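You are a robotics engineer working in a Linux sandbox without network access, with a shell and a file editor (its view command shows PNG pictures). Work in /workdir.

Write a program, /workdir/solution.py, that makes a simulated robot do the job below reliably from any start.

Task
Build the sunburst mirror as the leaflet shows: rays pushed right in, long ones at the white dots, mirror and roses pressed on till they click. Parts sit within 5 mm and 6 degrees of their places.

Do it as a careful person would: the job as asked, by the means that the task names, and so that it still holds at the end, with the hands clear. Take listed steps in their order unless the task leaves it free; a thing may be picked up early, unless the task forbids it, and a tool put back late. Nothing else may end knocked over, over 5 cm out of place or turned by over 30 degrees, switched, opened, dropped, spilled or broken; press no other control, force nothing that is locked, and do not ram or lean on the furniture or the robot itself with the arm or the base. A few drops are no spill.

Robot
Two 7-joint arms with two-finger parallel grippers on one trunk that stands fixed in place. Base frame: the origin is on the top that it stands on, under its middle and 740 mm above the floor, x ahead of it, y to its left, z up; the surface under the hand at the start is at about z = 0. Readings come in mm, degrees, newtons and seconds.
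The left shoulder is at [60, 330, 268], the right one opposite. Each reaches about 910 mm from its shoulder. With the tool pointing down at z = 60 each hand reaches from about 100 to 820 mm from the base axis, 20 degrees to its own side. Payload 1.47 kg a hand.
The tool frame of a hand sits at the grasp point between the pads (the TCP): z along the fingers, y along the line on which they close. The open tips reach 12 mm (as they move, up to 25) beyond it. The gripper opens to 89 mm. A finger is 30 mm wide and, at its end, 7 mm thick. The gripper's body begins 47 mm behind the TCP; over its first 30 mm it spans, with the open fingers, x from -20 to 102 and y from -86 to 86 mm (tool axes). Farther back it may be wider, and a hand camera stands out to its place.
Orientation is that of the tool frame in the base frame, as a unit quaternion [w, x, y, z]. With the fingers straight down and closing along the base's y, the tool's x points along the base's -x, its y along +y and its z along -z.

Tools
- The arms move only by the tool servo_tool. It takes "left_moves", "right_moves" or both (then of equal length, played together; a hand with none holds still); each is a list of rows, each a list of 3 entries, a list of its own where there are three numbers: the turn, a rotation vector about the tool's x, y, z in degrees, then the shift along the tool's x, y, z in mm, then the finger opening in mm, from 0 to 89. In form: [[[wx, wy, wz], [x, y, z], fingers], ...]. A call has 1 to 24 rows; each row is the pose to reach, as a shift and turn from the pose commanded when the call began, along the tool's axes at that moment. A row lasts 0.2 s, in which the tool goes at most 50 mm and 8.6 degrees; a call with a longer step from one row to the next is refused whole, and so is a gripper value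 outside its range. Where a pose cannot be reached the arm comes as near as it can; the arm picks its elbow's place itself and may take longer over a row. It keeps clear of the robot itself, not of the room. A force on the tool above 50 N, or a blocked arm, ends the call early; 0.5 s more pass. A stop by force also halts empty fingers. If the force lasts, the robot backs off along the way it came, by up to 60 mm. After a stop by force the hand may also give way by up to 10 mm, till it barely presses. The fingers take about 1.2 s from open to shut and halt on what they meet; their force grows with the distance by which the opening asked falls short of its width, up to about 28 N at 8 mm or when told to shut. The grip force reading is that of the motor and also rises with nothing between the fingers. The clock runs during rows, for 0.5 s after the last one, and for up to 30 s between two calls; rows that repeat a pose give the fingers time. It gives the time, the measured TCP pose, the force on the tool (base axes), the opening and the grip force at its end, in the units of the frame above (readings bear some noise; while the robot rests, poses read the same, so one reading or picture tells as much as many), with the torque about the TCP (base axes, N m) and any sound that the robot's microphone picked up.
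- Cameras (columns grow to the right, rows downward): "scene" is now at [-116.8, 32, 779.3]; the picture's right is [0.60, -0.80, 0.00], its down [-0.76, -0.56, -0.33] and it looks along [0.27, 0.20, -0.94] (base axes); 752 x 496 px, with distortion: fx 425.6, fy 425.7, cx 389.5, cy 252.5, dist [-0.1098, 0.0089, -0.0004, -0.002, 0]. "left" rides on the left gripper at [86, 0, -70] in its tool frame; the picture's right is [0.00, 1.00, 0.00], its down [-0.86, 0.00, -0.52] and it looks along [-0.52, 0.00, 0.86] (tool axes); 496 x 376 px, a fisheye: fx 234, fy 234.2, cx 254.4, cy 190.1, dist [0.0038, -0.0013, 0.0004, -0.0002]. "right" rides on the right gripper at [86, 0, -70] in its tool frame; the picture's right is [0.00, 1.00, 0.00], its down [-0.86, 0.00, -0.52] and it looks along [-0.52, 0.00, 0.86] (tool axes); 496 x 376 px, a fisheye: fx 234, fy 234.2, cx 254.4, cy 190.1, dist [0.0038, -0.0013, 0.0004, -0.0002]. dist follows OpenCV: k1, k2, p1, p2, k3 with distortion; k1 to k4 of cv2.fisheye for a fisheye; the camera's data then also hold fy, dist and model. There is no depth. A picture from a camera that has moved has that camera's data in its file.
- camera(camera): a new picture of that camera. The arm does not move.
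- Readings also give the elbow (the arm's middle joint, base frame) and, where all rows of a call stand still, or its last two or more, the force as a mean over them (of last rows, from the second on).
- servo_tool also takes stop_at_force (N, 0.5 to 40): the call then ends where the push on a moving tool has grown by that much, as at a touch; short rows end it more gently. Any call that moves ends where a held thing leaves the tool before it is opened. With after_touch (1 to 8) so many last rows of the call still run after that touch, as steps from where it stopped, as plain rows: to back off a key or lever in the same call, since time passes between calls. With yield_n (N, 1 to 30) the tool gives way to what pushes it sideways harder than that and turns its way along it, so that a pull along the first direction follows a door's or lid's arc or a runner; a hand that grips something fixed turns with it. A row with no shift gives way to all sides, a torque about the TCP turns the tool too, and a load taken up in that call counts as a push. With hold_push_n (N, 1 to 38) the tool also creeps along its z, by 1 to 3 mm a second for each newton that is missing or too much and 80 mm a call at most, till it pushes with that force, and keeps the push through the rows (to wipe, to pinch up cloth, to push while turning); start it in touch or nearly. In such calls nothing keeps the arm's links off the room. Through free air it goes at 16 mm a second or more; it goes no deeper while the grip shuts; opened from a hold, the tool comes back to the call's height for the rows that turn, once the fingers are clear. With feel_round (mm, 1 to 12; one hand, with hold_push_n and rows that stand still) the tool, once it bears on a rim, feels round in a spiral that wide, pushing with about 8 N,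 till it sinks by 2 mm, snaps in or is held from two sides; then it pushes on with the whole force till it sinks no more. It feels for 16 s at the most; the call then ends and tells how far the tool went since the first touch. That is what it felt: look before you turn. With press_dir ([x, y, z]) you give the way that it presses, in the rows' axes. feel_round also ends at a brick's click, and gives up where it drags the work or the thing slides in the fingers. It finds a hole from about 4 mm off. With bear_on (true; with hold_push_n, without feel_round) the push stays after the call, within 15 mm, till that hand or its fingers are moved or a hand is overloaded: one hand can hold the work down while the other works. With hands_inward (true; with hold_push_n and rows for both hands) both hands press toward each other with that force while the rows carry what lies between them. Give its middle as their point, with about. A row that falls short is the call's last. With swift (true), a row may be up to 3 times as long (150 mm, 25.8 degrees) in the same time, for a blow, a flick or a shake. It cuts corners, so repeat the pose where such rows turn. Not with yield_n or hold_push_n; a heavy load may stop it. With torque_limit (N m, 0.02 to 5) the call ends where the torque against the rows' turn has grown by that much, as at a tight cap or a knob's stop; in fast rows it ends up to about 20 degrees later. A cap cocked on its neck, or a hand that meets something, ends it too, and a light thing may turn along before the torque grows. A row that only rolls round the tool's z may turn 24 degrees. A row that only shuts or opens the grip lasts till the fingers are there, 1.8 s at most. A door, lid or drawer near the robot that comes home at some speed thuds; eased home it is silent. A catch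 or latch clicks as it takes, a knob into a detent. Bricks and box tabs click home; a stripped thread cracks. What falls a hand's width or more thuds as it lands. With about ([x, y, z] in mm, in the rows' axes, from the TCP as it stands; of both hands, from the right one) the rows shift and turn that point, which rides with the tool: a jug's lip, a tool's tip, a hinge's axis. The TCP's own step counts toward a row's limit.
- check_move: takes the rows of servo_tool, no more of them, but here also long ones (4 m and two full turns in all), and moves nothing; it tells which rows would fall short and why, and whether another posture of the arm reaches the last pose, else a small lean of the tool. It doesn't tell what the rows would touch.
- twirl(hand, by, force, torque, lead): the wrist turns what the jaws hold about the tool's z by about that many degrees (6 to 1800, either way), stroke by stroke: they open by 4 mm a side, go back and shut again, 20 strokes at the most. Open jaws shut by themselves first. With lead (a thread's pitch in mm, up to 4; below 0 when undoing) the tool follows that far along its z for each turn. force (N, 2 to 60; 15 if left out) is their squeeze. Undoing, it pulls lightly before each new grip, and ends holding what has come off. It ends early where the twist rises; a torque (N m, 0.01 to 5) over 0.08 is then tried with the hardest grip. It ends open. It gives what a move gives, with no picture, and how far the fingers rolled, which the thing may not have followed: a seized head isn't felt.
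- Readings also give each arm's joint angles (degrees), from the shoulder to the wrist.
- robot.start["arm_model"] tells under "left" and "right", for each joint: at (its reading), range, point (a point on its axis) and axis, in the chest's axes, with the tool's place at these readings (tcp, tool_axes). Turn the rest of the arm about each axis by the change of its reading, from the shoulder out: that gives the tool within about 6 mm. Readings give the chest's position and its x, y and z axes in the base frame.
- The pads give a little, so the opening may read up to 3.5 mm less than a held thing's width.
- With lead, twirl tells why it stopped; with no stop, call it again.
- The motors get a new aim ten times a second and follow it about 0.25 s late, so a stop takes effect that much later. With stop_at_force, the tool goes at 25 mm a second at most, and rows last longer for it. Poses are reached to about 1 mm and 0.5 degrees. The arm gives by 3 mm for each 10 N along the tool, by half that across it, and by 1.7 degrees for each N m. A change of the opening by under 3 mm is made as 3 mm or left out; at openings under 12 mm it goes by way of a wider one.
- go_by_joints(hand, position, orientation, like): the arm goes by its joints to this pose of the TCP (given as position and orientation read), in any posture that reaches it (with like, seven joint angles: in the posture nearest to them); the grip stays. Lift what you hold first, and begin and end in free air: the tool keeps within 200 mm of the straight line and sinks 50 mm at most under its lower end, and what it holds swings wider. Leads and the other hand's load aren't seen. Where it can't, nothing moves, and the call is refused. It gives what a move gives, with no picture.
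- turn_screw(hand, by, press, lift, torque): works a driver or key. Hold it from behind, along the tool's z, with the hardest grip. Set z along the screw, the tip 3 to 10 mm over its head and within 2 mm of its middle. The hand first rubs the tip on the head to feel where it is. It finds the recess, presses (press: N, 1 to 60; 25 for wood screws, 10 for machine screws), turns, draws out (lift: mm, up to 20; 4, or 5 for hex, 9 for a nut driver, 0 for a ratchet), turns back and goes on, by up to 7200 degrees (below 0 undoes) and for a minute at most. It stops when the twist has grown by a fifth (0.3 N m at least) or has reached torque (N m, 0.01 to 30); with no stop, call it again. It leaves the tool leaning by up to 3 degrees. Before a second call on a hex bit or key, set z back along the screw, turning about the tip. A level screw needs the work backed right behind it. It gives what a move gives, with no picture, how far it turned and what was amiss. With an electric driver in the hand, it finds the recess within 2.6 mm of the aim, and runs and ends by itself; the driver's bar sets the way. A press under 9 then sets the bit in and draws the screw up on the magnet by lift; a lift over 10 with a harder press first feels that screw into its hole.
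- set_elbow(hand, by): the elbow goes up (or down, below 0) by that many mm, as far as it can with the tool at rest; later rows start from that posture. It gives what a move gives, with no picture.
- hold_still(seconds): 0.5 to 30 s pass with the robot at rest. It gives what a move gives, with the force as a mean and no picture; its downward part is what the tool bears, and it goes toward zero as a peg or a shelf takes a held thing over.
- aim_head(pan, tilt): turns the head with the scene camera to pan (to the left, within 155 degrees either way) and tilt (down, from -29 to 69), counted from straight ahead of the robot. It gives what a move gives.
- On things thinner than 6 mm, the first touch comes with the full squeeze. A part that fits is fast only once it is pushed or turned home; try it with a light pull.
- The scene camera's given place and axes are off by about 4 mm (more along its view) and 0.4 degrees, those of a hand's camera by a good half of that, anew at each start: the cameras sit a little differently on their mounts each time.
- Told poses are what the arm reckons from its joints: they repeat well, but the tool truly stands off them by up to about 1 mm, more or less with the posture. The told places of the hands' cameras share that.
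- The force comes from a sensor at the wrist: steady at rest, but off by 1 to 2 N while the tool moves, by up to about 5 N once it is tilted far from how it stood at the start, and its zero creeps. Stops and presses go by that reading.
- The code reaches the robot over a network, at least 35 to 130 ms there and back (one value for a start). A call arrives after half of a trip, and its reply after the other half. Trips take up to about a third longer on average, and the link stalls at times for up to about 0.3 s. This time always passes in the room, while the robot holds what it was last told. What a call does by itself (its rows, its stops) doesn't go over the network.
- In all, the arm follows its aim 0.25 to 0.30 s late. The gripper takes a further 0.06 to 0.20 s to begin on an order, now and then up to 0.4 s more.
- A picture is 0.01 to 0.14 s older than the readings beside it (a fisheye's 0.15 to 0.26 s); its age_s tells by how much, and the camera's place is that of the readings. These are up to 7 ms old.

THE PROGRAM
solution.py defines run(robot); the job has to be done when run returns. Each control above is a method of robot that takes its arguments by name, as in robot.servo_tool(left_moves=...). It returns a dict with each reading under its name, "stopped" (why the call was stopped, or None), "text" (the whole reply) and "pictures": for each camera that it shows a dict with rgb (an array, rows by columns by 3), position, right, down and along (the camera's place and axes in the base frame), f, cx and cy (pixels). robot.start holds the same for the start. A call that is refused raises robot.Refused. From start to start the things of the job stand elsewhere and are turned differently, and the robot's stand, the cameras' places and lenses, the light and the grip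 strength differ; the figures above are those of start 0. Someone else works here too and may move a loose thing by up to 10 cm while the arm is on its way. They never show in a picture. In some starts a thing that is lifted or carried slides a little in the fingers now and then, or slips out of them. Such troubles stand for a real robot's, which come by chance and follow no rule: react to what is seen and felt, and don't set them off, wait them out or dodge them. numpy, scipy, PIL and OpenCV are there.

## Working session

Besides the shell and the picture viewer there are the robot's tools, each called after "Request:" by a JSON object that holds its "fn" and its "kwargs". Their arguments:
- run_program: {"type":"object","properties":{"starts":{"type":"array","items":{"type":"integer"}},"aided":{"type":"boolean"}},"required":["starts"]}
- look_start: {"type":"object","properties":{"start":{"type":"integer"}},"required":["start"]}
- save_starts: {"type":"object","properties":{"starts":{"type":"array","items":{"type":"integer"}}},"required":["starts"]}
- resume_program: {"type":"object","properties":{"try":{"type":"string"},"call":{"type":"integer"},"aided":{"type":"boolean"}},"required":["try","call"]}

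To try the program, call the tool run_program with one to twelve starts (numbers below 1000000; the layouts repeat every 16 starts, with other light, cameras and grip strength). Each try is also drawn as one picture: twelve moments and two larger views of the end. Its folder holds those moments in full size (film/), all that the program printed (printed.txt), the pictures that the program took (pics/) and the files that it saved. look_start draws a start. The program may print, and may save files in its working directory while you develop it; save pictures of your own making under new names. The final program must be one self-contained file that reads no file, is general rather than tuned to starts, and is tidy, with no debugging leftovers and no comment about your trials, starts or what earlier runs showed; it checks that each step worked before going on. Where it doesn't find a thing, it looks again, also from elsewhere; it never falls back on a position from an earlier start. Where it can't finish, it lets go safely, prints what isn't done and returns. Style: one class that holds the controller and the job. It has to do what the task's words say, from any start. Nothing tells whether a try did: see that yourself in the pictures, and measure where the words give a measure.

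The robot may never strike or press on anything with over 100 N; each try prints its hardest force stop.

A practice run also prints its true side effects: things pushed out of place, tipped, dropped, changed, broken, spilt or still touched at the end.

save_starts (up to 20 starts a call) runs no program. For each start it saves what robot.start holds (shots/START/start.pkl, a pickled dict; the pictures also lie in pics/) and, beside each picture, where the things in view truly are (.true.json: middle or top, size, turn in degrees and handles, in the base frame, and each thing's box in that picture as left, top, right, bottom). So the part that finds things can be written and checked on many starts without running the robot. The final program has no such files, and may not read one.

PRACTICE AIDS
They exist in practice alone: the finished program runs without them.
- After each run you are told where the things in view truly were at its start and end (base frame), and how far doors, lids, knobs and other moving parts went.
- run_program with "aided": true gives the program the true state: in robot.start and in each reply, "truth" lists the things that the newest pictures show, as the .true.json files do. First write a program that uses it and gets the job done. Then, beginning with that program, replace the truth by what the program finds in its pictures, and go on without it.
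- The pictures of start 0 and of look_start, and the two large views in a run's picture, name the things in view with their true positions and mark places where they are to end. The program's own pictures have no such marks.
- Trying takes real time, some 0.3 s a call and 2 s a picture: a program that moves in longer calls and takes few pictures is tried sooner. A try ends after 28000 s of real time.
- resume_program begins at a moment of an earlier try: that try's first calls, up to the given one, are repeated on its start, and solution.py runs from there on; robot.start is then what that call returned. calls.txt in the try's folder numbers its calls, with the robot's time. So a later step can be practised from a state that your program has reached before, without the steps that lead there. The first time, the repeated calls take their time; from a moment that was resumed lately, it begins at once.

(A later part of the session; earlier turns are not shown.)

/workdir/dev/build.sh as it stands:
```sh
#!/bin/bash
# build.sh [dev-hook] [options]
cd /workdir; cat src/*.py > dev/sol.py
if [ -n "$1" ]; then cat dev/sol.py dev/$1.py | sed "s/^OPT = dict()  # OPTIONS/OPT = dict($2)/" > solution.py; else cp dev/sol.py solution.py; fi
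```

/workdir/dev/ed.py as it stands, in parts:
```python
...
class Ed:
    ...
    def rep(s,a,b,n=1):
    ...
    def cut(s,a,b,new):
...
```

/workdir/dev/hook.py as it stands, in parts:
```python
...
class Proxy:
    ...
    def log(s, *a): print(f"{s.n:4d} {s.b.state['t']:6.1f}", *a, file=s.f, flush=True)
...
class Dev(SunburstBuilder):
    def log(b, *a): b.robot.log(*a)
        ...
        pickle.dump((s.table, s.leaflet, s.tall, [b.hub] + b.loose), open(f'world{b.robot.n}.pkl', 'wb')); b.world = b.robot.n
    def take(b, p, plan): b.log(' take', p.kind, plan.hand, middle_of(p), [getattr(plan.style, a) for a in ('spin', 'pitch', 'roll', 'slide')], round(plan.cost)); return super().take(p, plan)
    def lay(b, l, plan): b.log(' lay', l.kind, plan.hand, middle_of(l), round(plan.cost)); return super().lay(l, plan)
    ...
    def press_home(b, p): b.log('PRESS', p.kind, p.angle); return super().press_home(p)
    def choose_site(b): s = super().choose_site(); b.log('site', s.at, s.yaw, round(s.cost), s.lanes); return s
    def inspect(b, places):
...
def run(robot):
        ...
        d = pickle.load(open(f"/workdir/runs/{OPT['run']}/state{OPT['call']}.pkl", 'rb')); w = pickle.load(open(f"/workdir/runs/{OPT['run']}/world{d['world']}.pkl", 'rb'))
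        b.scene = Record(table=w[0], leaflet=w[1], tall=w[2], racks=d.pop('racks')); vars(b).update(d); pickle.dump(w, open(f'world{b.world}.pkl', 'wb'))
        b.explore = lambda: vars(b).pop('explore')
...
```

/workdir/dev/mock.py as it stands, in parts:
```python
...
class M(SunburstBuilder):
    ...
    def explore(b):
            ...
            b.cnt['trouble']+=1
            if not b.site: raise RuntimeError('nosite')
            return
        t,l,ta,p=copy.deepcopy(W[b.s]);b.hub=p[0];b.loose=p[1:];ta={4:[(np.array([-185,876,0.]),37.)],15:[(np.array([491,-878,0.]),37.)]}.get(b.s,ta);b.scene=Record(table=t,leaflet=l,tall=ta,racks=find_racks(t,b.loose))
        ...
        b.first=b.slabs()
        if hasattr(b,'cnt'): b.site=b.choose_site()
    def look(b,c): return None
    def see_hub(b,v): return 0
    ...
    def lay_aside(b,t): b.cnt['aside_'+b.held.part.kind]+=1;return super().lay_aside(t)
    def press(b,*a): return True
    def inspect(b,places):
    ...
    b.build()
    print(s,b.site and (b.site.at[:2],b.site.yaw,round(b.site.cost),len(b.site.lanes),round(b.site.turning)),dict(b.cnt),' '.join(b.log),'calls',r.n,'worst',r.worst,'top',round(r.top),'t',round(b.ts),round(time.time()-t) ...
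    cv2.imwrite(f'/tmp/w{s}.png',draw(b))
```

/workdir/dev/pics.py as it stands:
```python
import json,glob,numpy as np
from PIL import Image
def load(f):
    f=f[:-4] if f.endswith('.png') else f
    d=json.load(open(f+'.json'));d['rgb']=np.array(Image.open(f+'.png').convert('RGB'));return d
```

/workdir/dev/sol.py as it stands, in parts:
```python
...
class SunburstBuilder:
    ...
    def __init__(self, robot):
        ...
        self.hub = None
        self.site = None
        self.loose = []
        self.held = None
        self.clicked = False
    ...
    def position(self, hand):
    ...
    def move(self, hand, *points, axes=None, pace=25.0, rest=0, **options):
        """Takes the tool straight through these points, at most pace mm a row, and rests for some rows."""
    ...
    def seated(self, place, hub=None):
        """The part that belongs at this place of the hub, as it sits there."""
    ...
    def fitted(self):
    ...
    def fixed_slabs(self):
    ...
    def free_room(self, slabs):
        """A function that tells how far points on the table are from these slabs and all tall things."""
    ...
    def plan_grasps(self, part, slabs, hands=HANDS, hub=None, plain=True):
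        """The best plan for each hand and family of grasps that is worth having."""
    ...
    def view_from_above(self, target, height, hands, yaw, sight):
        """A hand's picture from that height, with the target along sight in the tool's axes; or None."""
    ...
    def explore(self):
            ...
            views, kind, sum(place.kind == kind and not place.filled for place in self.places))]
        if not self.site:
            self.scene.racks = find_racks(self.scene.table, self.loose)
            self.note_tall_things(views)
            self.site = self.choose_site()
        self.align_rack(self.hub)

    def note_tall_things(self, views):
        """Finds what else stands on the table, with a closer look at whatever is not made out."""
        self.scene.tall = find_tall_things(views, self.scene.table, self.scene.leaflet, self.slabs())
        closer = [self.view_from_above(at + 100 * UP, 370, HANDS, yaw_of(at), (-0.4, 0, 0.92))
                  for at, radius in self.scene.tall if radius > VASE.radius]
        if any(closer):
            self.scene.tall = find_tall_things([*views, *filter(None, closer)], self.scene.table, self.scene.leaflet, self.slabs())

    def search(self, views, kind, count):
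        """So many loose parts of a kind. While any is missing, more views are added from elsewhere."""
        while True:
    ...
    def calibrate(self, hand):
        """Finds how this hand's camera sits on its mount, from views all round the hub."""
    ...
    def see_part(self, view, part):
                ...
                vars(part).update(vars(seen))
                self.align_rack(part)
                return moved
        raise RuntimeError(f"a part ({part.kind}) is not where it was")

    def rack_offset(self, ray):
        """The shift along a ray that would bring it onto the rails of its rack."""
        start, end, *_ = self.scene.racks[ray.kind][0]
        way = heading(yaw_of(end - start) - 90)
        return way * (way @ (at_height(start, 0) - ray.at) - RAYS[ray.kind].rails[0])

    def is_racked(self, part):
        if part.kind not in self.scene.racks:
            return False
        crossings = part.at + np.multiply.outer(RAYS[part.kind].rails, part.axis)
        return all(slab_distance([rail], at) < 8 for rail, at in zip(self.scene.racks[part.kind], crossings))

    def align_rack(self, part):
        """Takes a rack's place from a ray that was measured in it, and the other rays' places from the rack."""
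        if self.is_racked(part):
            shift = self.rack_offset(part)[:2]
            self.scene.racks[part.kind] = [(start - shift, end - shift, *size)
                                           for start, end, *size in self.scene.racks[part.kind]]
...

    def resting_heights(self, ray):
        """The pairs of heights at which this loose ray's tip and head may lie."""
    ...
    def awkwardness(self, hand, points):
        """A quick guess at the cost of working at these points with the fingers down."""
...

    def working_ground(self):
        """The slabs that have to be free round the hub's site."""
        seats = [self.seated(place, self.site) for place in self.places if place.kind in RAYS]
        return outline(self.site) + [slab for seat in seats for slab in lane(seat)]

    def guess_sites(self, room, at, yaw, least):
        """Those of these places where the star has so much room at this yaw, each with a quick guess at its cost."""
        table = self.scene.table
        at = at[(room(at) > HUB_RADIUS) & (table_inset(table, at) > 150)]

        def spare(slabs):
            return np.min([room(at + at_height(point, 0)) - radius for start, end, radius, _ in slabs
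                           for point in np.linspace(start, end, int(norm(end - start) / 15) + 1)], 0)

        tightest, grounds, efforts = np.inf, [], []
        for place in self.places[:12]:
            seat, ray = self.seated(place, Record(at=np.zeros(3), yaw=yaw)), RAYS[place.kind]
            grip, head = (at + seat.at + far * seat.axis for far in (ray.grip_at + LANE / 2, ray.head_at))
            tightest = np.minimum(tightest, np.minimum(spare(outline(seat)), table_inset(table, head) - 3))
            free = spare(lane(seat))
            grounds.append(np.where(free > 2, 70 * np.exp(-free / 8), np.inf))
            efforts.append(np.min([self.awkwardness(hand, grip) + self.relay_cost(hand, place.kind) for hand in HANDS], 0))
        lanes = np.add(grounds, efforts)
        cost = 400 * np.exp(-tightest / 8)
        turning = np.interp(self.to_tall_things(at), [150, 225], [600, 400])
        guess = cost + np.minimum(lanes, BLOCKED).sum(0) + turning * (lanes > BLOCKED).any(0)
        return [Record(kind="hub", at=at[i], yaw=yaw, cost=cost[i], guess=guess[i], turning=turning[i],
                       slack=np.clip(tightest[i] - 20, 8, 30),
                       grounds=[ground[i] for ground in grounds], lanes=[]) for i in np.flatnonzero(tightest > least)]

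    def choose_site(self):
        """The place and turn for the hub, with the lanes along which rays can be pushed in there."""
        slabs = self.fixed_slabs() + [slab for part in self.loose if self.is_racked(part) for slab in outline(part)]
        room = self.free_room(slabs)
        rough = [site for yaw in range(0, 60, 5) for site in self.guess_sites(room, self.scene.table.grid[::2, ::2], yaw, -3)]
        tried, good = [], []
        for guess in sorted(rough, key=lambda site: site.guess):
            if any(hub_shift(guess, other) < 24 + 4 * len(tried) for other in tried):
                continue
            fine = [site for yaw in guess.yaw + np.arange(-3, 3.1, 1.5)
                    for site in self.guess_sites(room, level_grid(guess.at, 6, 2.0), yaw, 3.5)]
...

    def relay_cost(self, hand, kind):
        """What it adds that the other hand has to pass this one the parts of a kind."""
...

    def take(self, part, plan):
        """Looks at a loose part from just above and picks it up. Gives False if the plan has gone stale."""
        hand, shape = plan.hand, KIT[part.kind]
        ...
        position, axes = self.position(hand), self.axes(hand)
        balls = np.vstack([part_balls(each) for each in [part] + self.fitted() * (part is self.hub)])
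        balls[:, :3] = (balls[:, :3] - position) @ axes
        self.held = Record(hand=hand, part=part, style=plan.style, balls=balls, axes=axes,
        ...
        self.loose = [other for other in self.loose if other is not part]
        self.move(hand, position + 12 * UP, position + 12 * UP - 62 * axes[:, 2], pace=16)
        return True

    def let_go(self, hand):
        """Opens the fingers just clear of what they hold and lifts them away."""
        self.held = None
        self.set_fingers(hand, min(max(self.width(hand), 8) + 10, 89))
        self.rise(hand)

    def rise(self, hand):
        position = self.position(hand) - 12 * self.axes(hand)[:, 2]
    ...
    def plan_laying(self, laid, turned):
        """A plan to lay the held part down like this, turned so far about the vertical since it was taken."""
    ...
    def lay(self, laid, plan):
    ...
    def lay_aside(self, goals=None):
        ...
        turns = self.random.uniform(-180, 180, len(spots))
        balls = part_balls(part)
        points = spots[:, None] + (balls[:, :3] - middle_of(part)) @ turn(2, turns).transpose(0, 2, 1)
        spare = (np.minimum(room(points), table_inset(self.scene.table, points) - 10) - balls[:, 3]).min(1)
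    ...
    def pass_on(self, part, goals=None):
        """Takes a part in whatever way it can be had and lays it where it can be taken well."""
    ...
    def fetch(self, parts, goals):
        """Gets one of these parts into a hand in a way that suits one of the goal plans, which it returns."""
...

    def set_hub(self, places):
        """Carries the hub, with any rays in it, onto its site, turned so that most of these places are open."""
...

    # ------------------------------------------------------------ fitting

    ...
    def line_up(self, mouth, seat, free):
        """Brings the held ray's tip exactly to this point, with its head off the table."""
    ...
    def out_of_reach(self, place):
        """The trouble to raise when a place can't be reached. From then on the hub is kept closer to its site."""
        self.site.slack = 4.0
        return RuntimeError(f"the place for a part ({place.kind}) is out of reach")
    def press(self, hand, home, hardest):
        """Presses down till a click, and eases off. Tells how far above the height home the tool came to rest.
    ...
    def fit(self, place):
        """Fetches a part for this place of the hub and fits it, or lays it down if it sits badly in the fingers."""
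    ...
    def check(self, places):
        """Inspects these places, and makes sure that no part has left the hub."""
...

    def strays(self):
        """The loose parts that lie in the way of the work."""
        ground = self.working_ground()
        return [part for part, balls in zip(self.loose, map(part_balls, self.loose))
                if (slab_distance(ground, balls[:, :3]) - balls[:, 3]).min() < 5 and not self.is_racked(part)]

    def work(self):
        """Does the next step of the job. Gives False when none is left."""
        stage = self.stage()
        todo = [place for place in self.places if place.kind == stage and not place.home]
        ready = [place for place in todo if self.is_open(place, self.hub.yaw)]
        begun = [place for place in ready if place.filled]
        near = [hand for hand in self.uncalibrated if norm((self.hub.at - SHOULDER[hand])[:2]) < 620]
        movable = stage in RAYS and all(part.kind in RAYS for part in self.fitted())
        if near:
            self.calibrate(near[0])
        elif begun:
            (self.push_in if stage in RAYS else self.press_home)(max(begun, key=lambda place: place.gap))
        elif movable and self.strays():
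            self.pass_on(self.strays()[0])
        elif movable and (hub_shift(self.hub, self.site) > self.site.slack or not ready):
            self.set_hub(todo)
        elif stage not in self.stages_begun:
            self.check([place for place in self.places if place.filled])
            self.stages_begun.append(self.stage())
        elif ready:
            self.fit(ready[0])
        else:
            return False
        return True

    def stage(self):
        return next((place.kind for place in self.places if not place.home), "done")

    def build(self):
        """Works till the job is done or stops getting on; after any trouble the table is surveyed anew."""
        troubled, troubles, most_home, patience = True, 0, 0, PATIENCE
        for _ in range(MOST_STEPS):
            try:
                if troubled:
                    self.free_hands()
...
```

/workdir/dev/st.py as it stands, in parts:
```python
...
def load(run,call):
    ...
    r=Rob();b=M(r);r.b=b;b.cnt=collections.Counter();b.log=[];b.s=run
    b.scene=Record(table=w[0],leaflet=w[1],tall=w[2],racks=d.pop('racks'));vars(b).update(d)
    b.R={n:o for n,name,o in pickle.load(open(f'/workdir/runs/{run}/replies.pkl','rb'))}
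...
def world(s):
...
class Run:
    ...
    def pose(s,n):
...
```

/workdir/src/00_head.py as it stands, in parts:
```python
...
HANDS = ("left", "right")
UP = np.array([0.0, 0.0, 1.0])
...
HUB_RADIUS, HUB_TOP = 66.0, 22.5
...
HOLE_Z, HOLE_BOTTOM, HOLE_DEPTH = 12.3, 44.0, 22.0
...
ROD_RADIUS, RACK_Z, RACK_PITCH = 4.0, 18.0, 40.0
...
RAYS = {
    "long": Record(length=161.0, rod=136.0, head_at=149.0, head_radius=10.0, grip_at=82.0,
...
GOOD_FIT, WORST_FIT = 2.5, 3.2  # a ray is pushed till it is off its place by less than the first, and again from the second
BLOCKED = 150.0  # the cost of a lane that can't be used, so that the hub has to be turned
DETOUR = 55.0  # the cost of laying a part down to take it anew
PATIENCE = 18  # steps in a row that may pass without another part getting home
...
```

View /tmp/m.png

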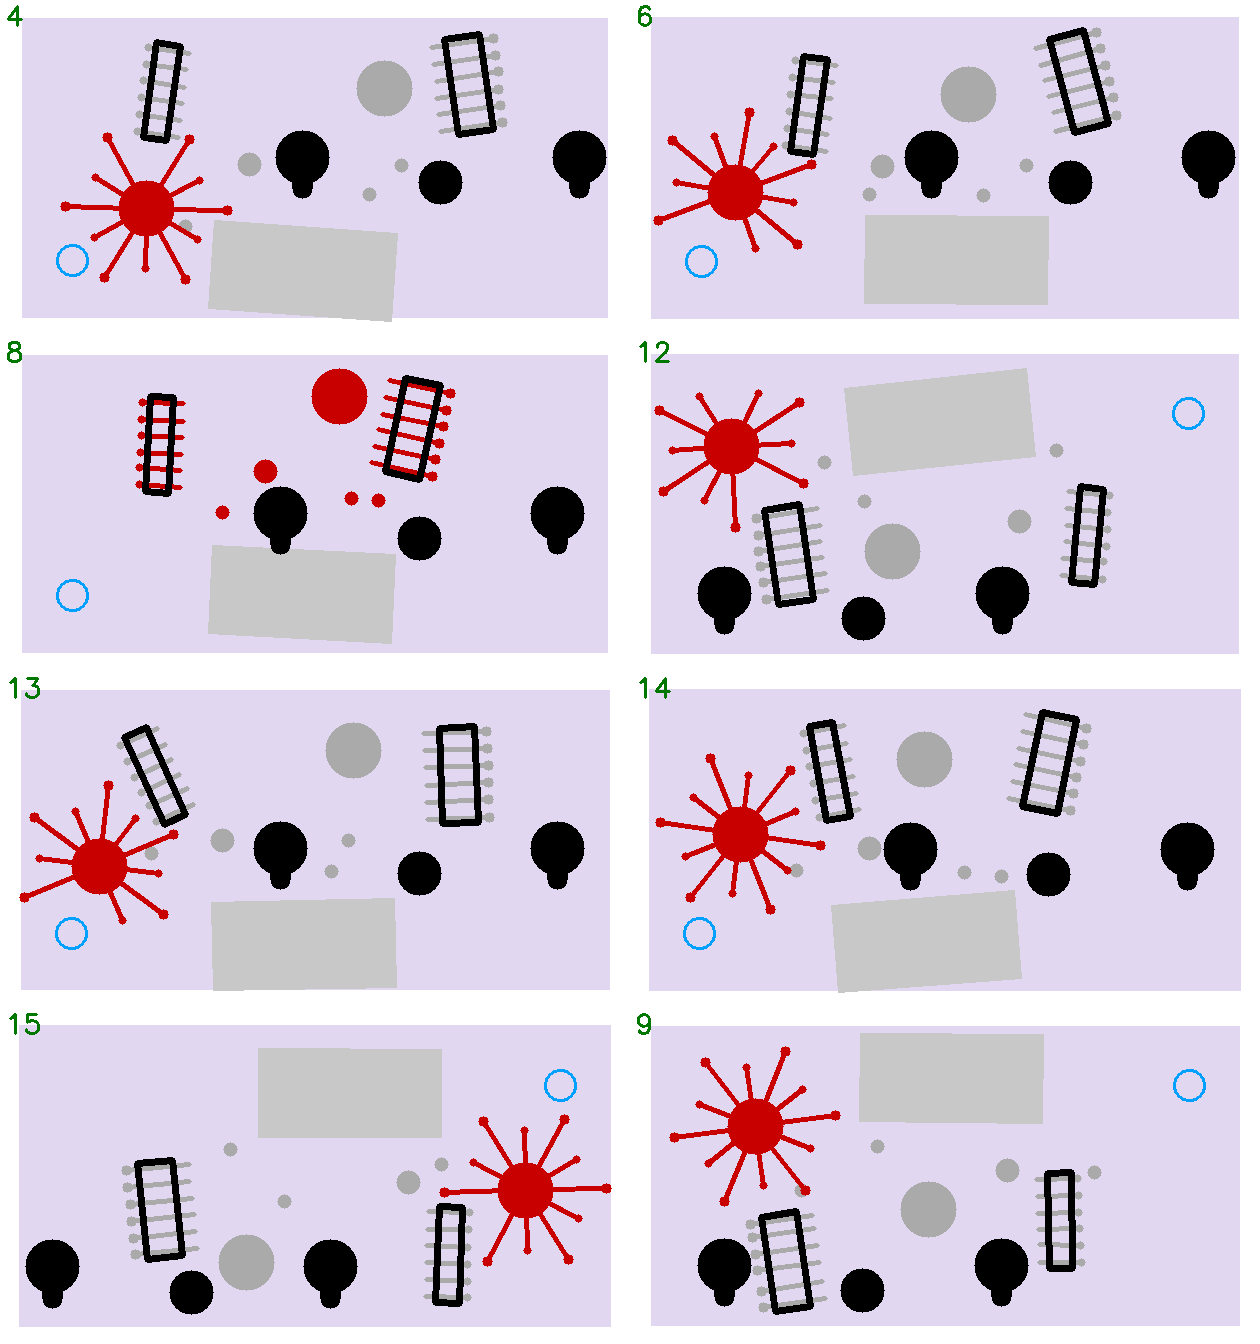

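```bash
cd /workdir; cat > /tmp/e2.py <<'E'
from ed import Ed
with Ed() as e:
    e.cut('    def working_ground(', '    def relay_cost', '''    def working_ground(self):
        """The slabs that have to be free for the work that is left."""
        seats = [self.seated(place, self.site) for place in self.places[:12]]
        ground = outline(self.site) + [slab for seat in seats for slab in lane(seat)]
        for i, step in enumerate(self.site.steps):
            if not step.place.filled and step.hub is not self.site:
                ground += outline(step.hub) + lane(self.seated(step.place, step.hub))
                ground += [slab for past in self.site.steps[:i] for slab in outline(self.seated(past.place, step.hub))]
        return ground

    def star_room(self, at, yaw):
        """For a hub at these points and this yaw: the mm to spare round each of its rays, and round their lanes."""
        def spare(slabs):
            return np.min([self.scene.room(at + at_height(point, 0)) - radius for start, end, radius, _ in slabs
                           for point in np.linspace(start, end, int(norm(end - start) / 12) + 1)], 0)

        rays, lanes = [], []
        for place in self.places[:12]:
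            seat = self.seated(place, Record(at=np.zeros(3), yaw=yaw))
            head = at + seat.at + RAYS[place.kind].head_at * seat.axis
            rays.append(np.minimum(spare(outline(seat)), table_inset(self.scene.table, head) - 4))
            lanes.append(np.minimum(spare(lane(seat)), rays[-1]))
        return np.array(rays), np.array(lanes)

    def guess_sites(self, at, yaw, least):
        """Those of these points where the star has so much room at this yaw, each with a quick guess at its cost."""
        at = at[(self.scene.room(at) > HUB_RADIUS) & (table_inset(self.scene.table, at) > 150)]
        rays, lanes = self.star_room(at, yaw)
        guess = 400 * np.exp(-rays.min(0) / 8) + np.interp(lanes, [-25, 4, 12, 30], [130, 60, 15, 0]).sum(0)
        for place in self.places[:12]:
            grip = at + (HOLE_BOTTOM + RAYS[place.kind].grip_at + LANE / 2) * heading(yaw + place.angle)
            guess += np.min([self.awkwardness(hand, grip) + self.relay_cost(hand, place.kind) for hand in HANDS], 0)
        return [Record(kind="hub", at=at[i], yaw=yaw, spare=rays[:, i].min(), guess=guess[i])
                for i in np.flatnonzero(rays.min(0) > least)]

    def choose_site(self):
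        """The place and turn for the hub, with the steps in which the rays go in there."""
        grid = self.scene.table.grid[::2, ::2]
        rough = [site for yaw in range(0, 60, 4) for site in self.guess_sites(grid, yaw, -4)]
        tried = []
        for guess in sorted(rough, key=lambda site: site.guess):
            if any(hub_shift(guess, other) < 20 + 4 * len(tried) for other in tried):
                continue
            fine = [site for yaw in guess.yaw + np.arange(-2, 2.1, 1.0)
                    for site in self.guess_sites(level_grid(guess.at, 6, 2.0), yaw, 3)]
            tried.append(min(fine, key=lambda site: site.guess, default=guess))
            tried[-1].cost = self.plan_steps(tried[-1]) if fine else np.inf
            if sum(site.cost < np.inf for site in tried) == 6 or len(tried) == 40:
                break
        pegs = [Record(kind="mirror", angle=0)] + [Record(kind="rose", angle=angle) for angle in range(0, 360, 60)]
        for site in sorted(tried, key=lambda site: site.cost):
            if site.cost < np.inf and all(self.plan_grasps(self.seated(peg, site), [], hub=site) for peg in pegs):
                return site
        raise RuntimeError("there is no room to build")

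    def plan_steps(self, site):
        """Gives a site the order of its rays, and for each the hub's pose that opens its lane. Returns the cost."""
        rays, lanes = (room[:, 0] for room in self.star_room(site.at[None], site.yaw))
        order = sorted(range(12), key=lambda i: (i >= 6, min(lanes[i], ROOMY)))
        site.steps, cost = [], 400 * np.exp(-site.spare / 8)
        for count, i in enumerate(order):
            hub, spare = site, min([lanes[i], *rays[order[:count]]])
            if lanes[i] < min(ROOMY, site.spare):
                hub, spare = self.open_lane(site, i, order[:count])
                cost += DETOUR + hub_shift(hub, site)
            plans = self.plan_grasps(self.seated(self.places[i], hub), self.fixed_slabs(), hub=hub).values()
            if spare < 2.5 or not plans:
                return np.inf
            cost += min(plan.cost + self.relay_cost(plan.hand, self.places[i].kind) for plan in plans)
            cost += 70 * np.exp(-max(lanes[i], spare) / 8)
            site.steps.append(Record(place=self.places[i], hub=hub, spare=spare))
        return cost

    def open_lane(self, site, index, present):
        """The pose to which the hub is best slid, with those rays in it, to open a lane; and the room it has there."""
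        grid, turns = level_grid(site.at, 42, 3.0), np.arange(-14, 14.1, 2.0)
        rays, lanes = np.stack([self.star_room(grid, site.yaw + turned) for turned in turns], 2)
        star = rays[present].min(0, initial=99)
        cells, middle = np.indices(star.shape), np.reshape(star.shape, (3, 1, 1, 1)) // 2
        for share in (0.75, 0.5, 0.25):
            star = np.minimum(star, ndimage.map_coordinates(star, middle + share * (cells - middle), order=1) + 2)
        spare = np.minimum(star, lanes[index])
        cost = 200 * np.exp(-spare / 6) + norm(grid - site.at) + 2.5 * np.abs(turns)[:, None, None]
        best = np.unravel_index(cost.argmin(), cost.shape)
        return Record(kind="hub", at=grid[best[1:]], yaw=site.yaw + turns[best[0]]), spare[best]

    def needed_shift(self, place):
        """Where the hub has to be brought before this place is filled; None if it stands well as it is."""
        step = next((step for step in self.site.steps if step.place is place), None)
        hub, spare = (step.hub, step.spare) if step else (self.site, self.site.spare)
        rays, lanes = self.star_room(self.hub.at[None], self.hub.yaw)
        room = min(lanes[i] if other is place else rays[i] if other.filled else np.inf
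                   for i, other in enumerate(self.places[:12]))
        allowed = self.slack if room > min(0.6 * spare, ROOMY) else 3
        return hub if hub_shift(self.hub, hub) > allowed else None

''')
    e.cut('    def set_hub(', '    # ------------------------------------------------------------ fitting', '''    def carry_hub(self, goal):
        """Carries the bare hub to a pose. Any of its dots may come to point along that pose's yaw."""
        self.fetch([self.hub], self.plan_grasps(goal, self.fixed_slabs()))
        poses = [Record(kind="hub", at=goal.at, yaw=yaw) for yaw in goal.yaw + np.arange(0, 360, 60)]
        plans = [self.plan_laying(laid, laid.yaw - self.hub.yaw) for laid in poses]
        if not any(plans):
            raise RuntimeError("the hub's site is out of reach")
        self.lay(poses[0], min(filter(None, plans), key=lambda plan: plan.cost))

    def slide_hub(self, goal):
        """Takes the hub by its peg and shifts it so slowly that its rays stay in."""
        plan = cheapest(self.plan_grasps(self.hub, self.fixed_slabs()))
        if not plan:
            raise RuntimeError("the hub is out of reach")
        if not self.grasp(self.hub, plan):
            return
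        hand, turned = plan.hand, turn(2, wrap(goal.yaw - self.hub.yaw, 60))
        lifted = self.aim[hand] + 1.5 * UP
        self.move(hand, lifted)
        track = np.linspace(lifted, lifted + goal.at - self.hub.at, 21)[1:]
        self.move(hand, *track, axes=turned @ self.axes(hand))
        self.move(hand, self.aim[hand] - 1.5 * UP)
        self.hub.at, self.hub.yaw = goal.at, self.hub.yaw + yaw_of(turned[:, 0])
        self.let_go(hand)

    def set_hub(self, goal):
        if self.fitted() or hub_shift(self.hub, goal) < 30:
            self.slide_hub(goal)
        else:
            self.carry_hub(goal)
        self.check([place for place in self.places if place.filled or place.kind == "mirror"])

''')
    e.rep('''    def take(self, part, plan):
        """Looks at a loose part from just above and picks it up.''', '''    def grasp(self, part, plan):
        """Looks at a loose part from just above and grips it.''')
    e.rep('''        balls = np.vstack([part_balls(each) for each in [part] + self.fitted() * (part is self.hub)])
''', '''        balls = part_balls(part)
''')
    e.rep('''        self.move(hand, position + 12 * UP, position + 12 * UP - 62 * axes[:, 2], pace=16)
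        return True
''', '''        return True

    def take(self, part, plan):
        """Grips a loose part and lifts it. Gives False if the plan has gone stale."""
        if self.grasp(part, plan):
            lifted = self.position(plan.hand) + 12 * UP
            self.move(plan.hand, lifted, lifted - 62 * self.held.axes[:, 2], pace=16)
        return bool(self.held)
''')
    e.cut('    def strays(', '    def stage(', '''    def strays(self):
        """The loose parts that lie in the way of the work."""
        ground = self.working_ground()
        return [part for part, balls in zip(self.loose, map(part_balls, self.loose))
                if (slab_distance(ground, balls[:, :3]) - balls[:, 3]).min() < 5]

    def work(self):
        """Does the next step of the job. Gives False when none is left."""
        stage = self.stage()
        near = [hand for hand in self.uncalibrated if norm((self.hub.at - SHOULDER[hand])[:2]) < 620]
        begun = [place for place in self.places if place.kind == stage and place.filled and not place.home]
        if near:
            self.calibrate(near[0])
        elif not self.site:
            self.measure_racks()
            self.site = self.choose_site()
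        elif begun:
            (self.push_in if stage in RAYS else self.press_home)(max(begun, key=lambda place: place.gap))
        elif stage not in self.stages_begun:
            self.check([place for place in self.places if place.filled])
            self.stages_begun.append(self.stage())
        elif stage in STAGES:
            order = [step.place for step in self.site.steps] + self.places
            self.work_toward(next(place for place in order if place.kind == stage and not place.filled))
        else:
            return False
        return True

    def work_toward(self, place):
        """Clears the ground, sets the hub or fills the place, whichever is due. The mirror covers the hub's handle."""
        if not self.fitted():
            self.hub.yaw = self.site.yaw + wrap(self.hub.yaw - self.site.yaw, 60)
        if any(part.kind in ROUND for part in self.fitted()):
            self.fit(place)
        elif self.strays():
            self.pass_on(self.strays()[0])
        elif self.needed_shift(place):
            self.set_hub(self.needed_shift(place))
        else:
            self.fit(place)

''')
    e.rep('''        if not self.site:
            self.scene.racks = find_racks(self.scene.table, self.loose)
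            self.note_tall_things(views)
            self.site = self.choose_site()
        self.align_rack(self.hub)
''', '''        if not self.site:
            self.scene.racks = find_racks(self.scene.table, self.loose)
            self.note_tall_things(views)
        self.snap_to_racks()

    def measure_racks(self):
        """Takes the racks' exact places from a close look at the rays in them."""
        for kind in self.scene.racks:
            rays = [ray for ray in self.loose if ray.kind == kind and self.is_racked(ray)]
            view = rays and self.view_from_above(np.mean([middle_of(ray) for ray in rays], 0), 220, HANDS,
                                                 yaw_of(-rays[0].axis), (-0.3, 0, 0.95))
            if view:
                rays = [measure_ray(view, seen, [(RACK_Z, RACK_Z)]) for seen in spot_rays(view, self.scene, kind)]
                self.scene.racks.update(find_racks(self.scene.table, list(filter(None, rays))))
        self.snap_to_racks()
''')
    e.cut('    def rack_offset(', '    def is_racked', '''    def rack_offset(self, ray):
        """The level shift that would bring a ray into the nearest notches of its rack."""
        start, end, *_ = self.scene.racks[ray.kind][0]
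        axes = turn(2, yaw_of(end - start) - 90)
        along, across, _ = (at_height((start + end) / 2, 0) - ray.at - RAYS[ray.kind].rails[0] * ray.axis) @ axes
        return axes @ (along, wrap(across - RACK_PITCH / 2, RACK_PITCH), 0)

''')
    e.cut('    def align_rack(', '    def resting_heights', '''    def align_rack(self, ray):
        """Takes a rack's place from a ray that was measured in it."""
        shift = self.rack_offset(ray)[:2]
        self.scene.racks[ray.kind] = [(start - shift, end - shift, *size)
                                      for start, end, *size in self.scene.racks[ray.kind]]
        self.snap_to_racks()

    def snap_to_racks(self):
        """Takes the racked rays' places, and the room on the table, from where the racks are known to be."""
        for ray in filter(self.is_racked, self.loose):
            ray.at = at_height(ray.at + self.rack_offset(ray), RACK_Z)
        self.scene.room = self.free_room(self.fixed_slabs())

''')
    e.rep('''                self.align_rack(part)
''', '''                if self.is_racked(part):
                    self.align_rack(part)
''')
    e.rep('slab_distance([rail], at) < 8', 'slab_distance([rail], at) < 6')
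    e.rep('self.site.slack = 4.0', 'self.slack = 4.0')
    e.rep('        self.site = None\n', '        self.site = None\n        self.slack = 30.0\n')
    e.cut('BLOCKED = 150.0', 'DETOUR =', 'ROOMY = 7.0  # a lane with less room than this is opened by sliding the hub\n')
    # dev
    e.rep("round(s.cost), s.lanes)", "round(s.cost), round(s.spare), [(x.place.angle, x.hub.at[:2] - s.at[:2], x.hub.yaw - s.yaw, round(x.spare)) for x in s.steps if x.hub is not s])")
    e.rep("    def take(b, p, plan): b.log(", "    def set_hub(b, g): b.log('SETHUB', g.at[:2], g.yaw); super().set_hub(g)\n    def grasp(b, p, plan): b.log(")
    e.rep("return super().take(p, plan)", "return super().grasp(p, plan)")
    e.rep("vars(b).update(d); pickle.dump", "vars(b).update(d); b.snap_to_racks(); pickle.dump")
    e.rep("        if hasattr(b,'cnt'): b.site=b.choose_site()\n", "        b.snap_to_racks()\n    def measure_racks(b): pass\n    def line_up(b,*a): pass\n")
    e.rep("            if not b.site: raise RuntimeError('nosite')\n", "            if not b.site: raise SystemExit('nosite')\n")
    e.rep("len(b.site.lanes),round(b.site.turning))", "round(b.site.spare))")
    e.rep("def press(b,*a): return True", "def press(b,*a): b.clicked=True;return 0")
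E
dev/py /tmp/e2.py; dev/build.sh; sed -i 's/vars(b).update(d)$/vars(b).update(d);b.snap_to_racks()/' dev/st.py; cat > /tmp/w4.py <<'E'
from st import *
for s in map(int,sys.argv[1:]):
    b=world(s);t=time.time()
    try: S=b.site=b.choose_site()
    except RuntimeError as e: print(s,e);continue
    print(s,S.at,S.yaw,round(S.cost),round(S.spare),[(x.place.angle,x.hub.at[:2]-S.at[:2],int(x.hub.yaw-S.yaw),round(x.spare)) for x in S.steps if x.hub is not S],[p.kind for p in b.strays()],round(time.time()-t))
E
dev/py /tmp/w4.py 4 6 8 12 & dev/py /tmp/w4.py 13 14 15 9 10; wait
```

```text
4 [-68 704 0] 32.0 538 16 [(330, ([-21., -12]), 6, 16), (90, ([-3., -27]), 0, 15)] ['short', 'rose'] 15
6 [-94 698 0] 22.0 605 14 [(240, ([0., 33]), 0, 22), (330, ([-21., 12]), 0, 15), (90, ([0., -6]), -8, 13)] ['short'] 15
8 there is no room to build
12 [406 300 0] 9.0 461 18 [(0, ([-24., 0]), 0, 20), (210, ([12., 0]), 2, 10)] ['long', 'long', 'rose'] 17
13 [24 720 0] -2.0 686 7 [(300, ([-9., -3]), -4, 21), (150, ([-9., -33]), 2, 13), (330, ([3., 30]), -4, 6)] ['short', 'short', 'short', 'rose'] 16
14 [110 726 0] 21.0 151 30 [] ['short', 'short', 'rose'] 9
15 [300 -778 0] 49.0 286 15 [] ['short'] 12
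9 [380 256 0] 42.0 181 41 [] ['rose'] 13
10 [390 -528 0] 43.0 248 28 [] ['short', 'mirror'] 11
```

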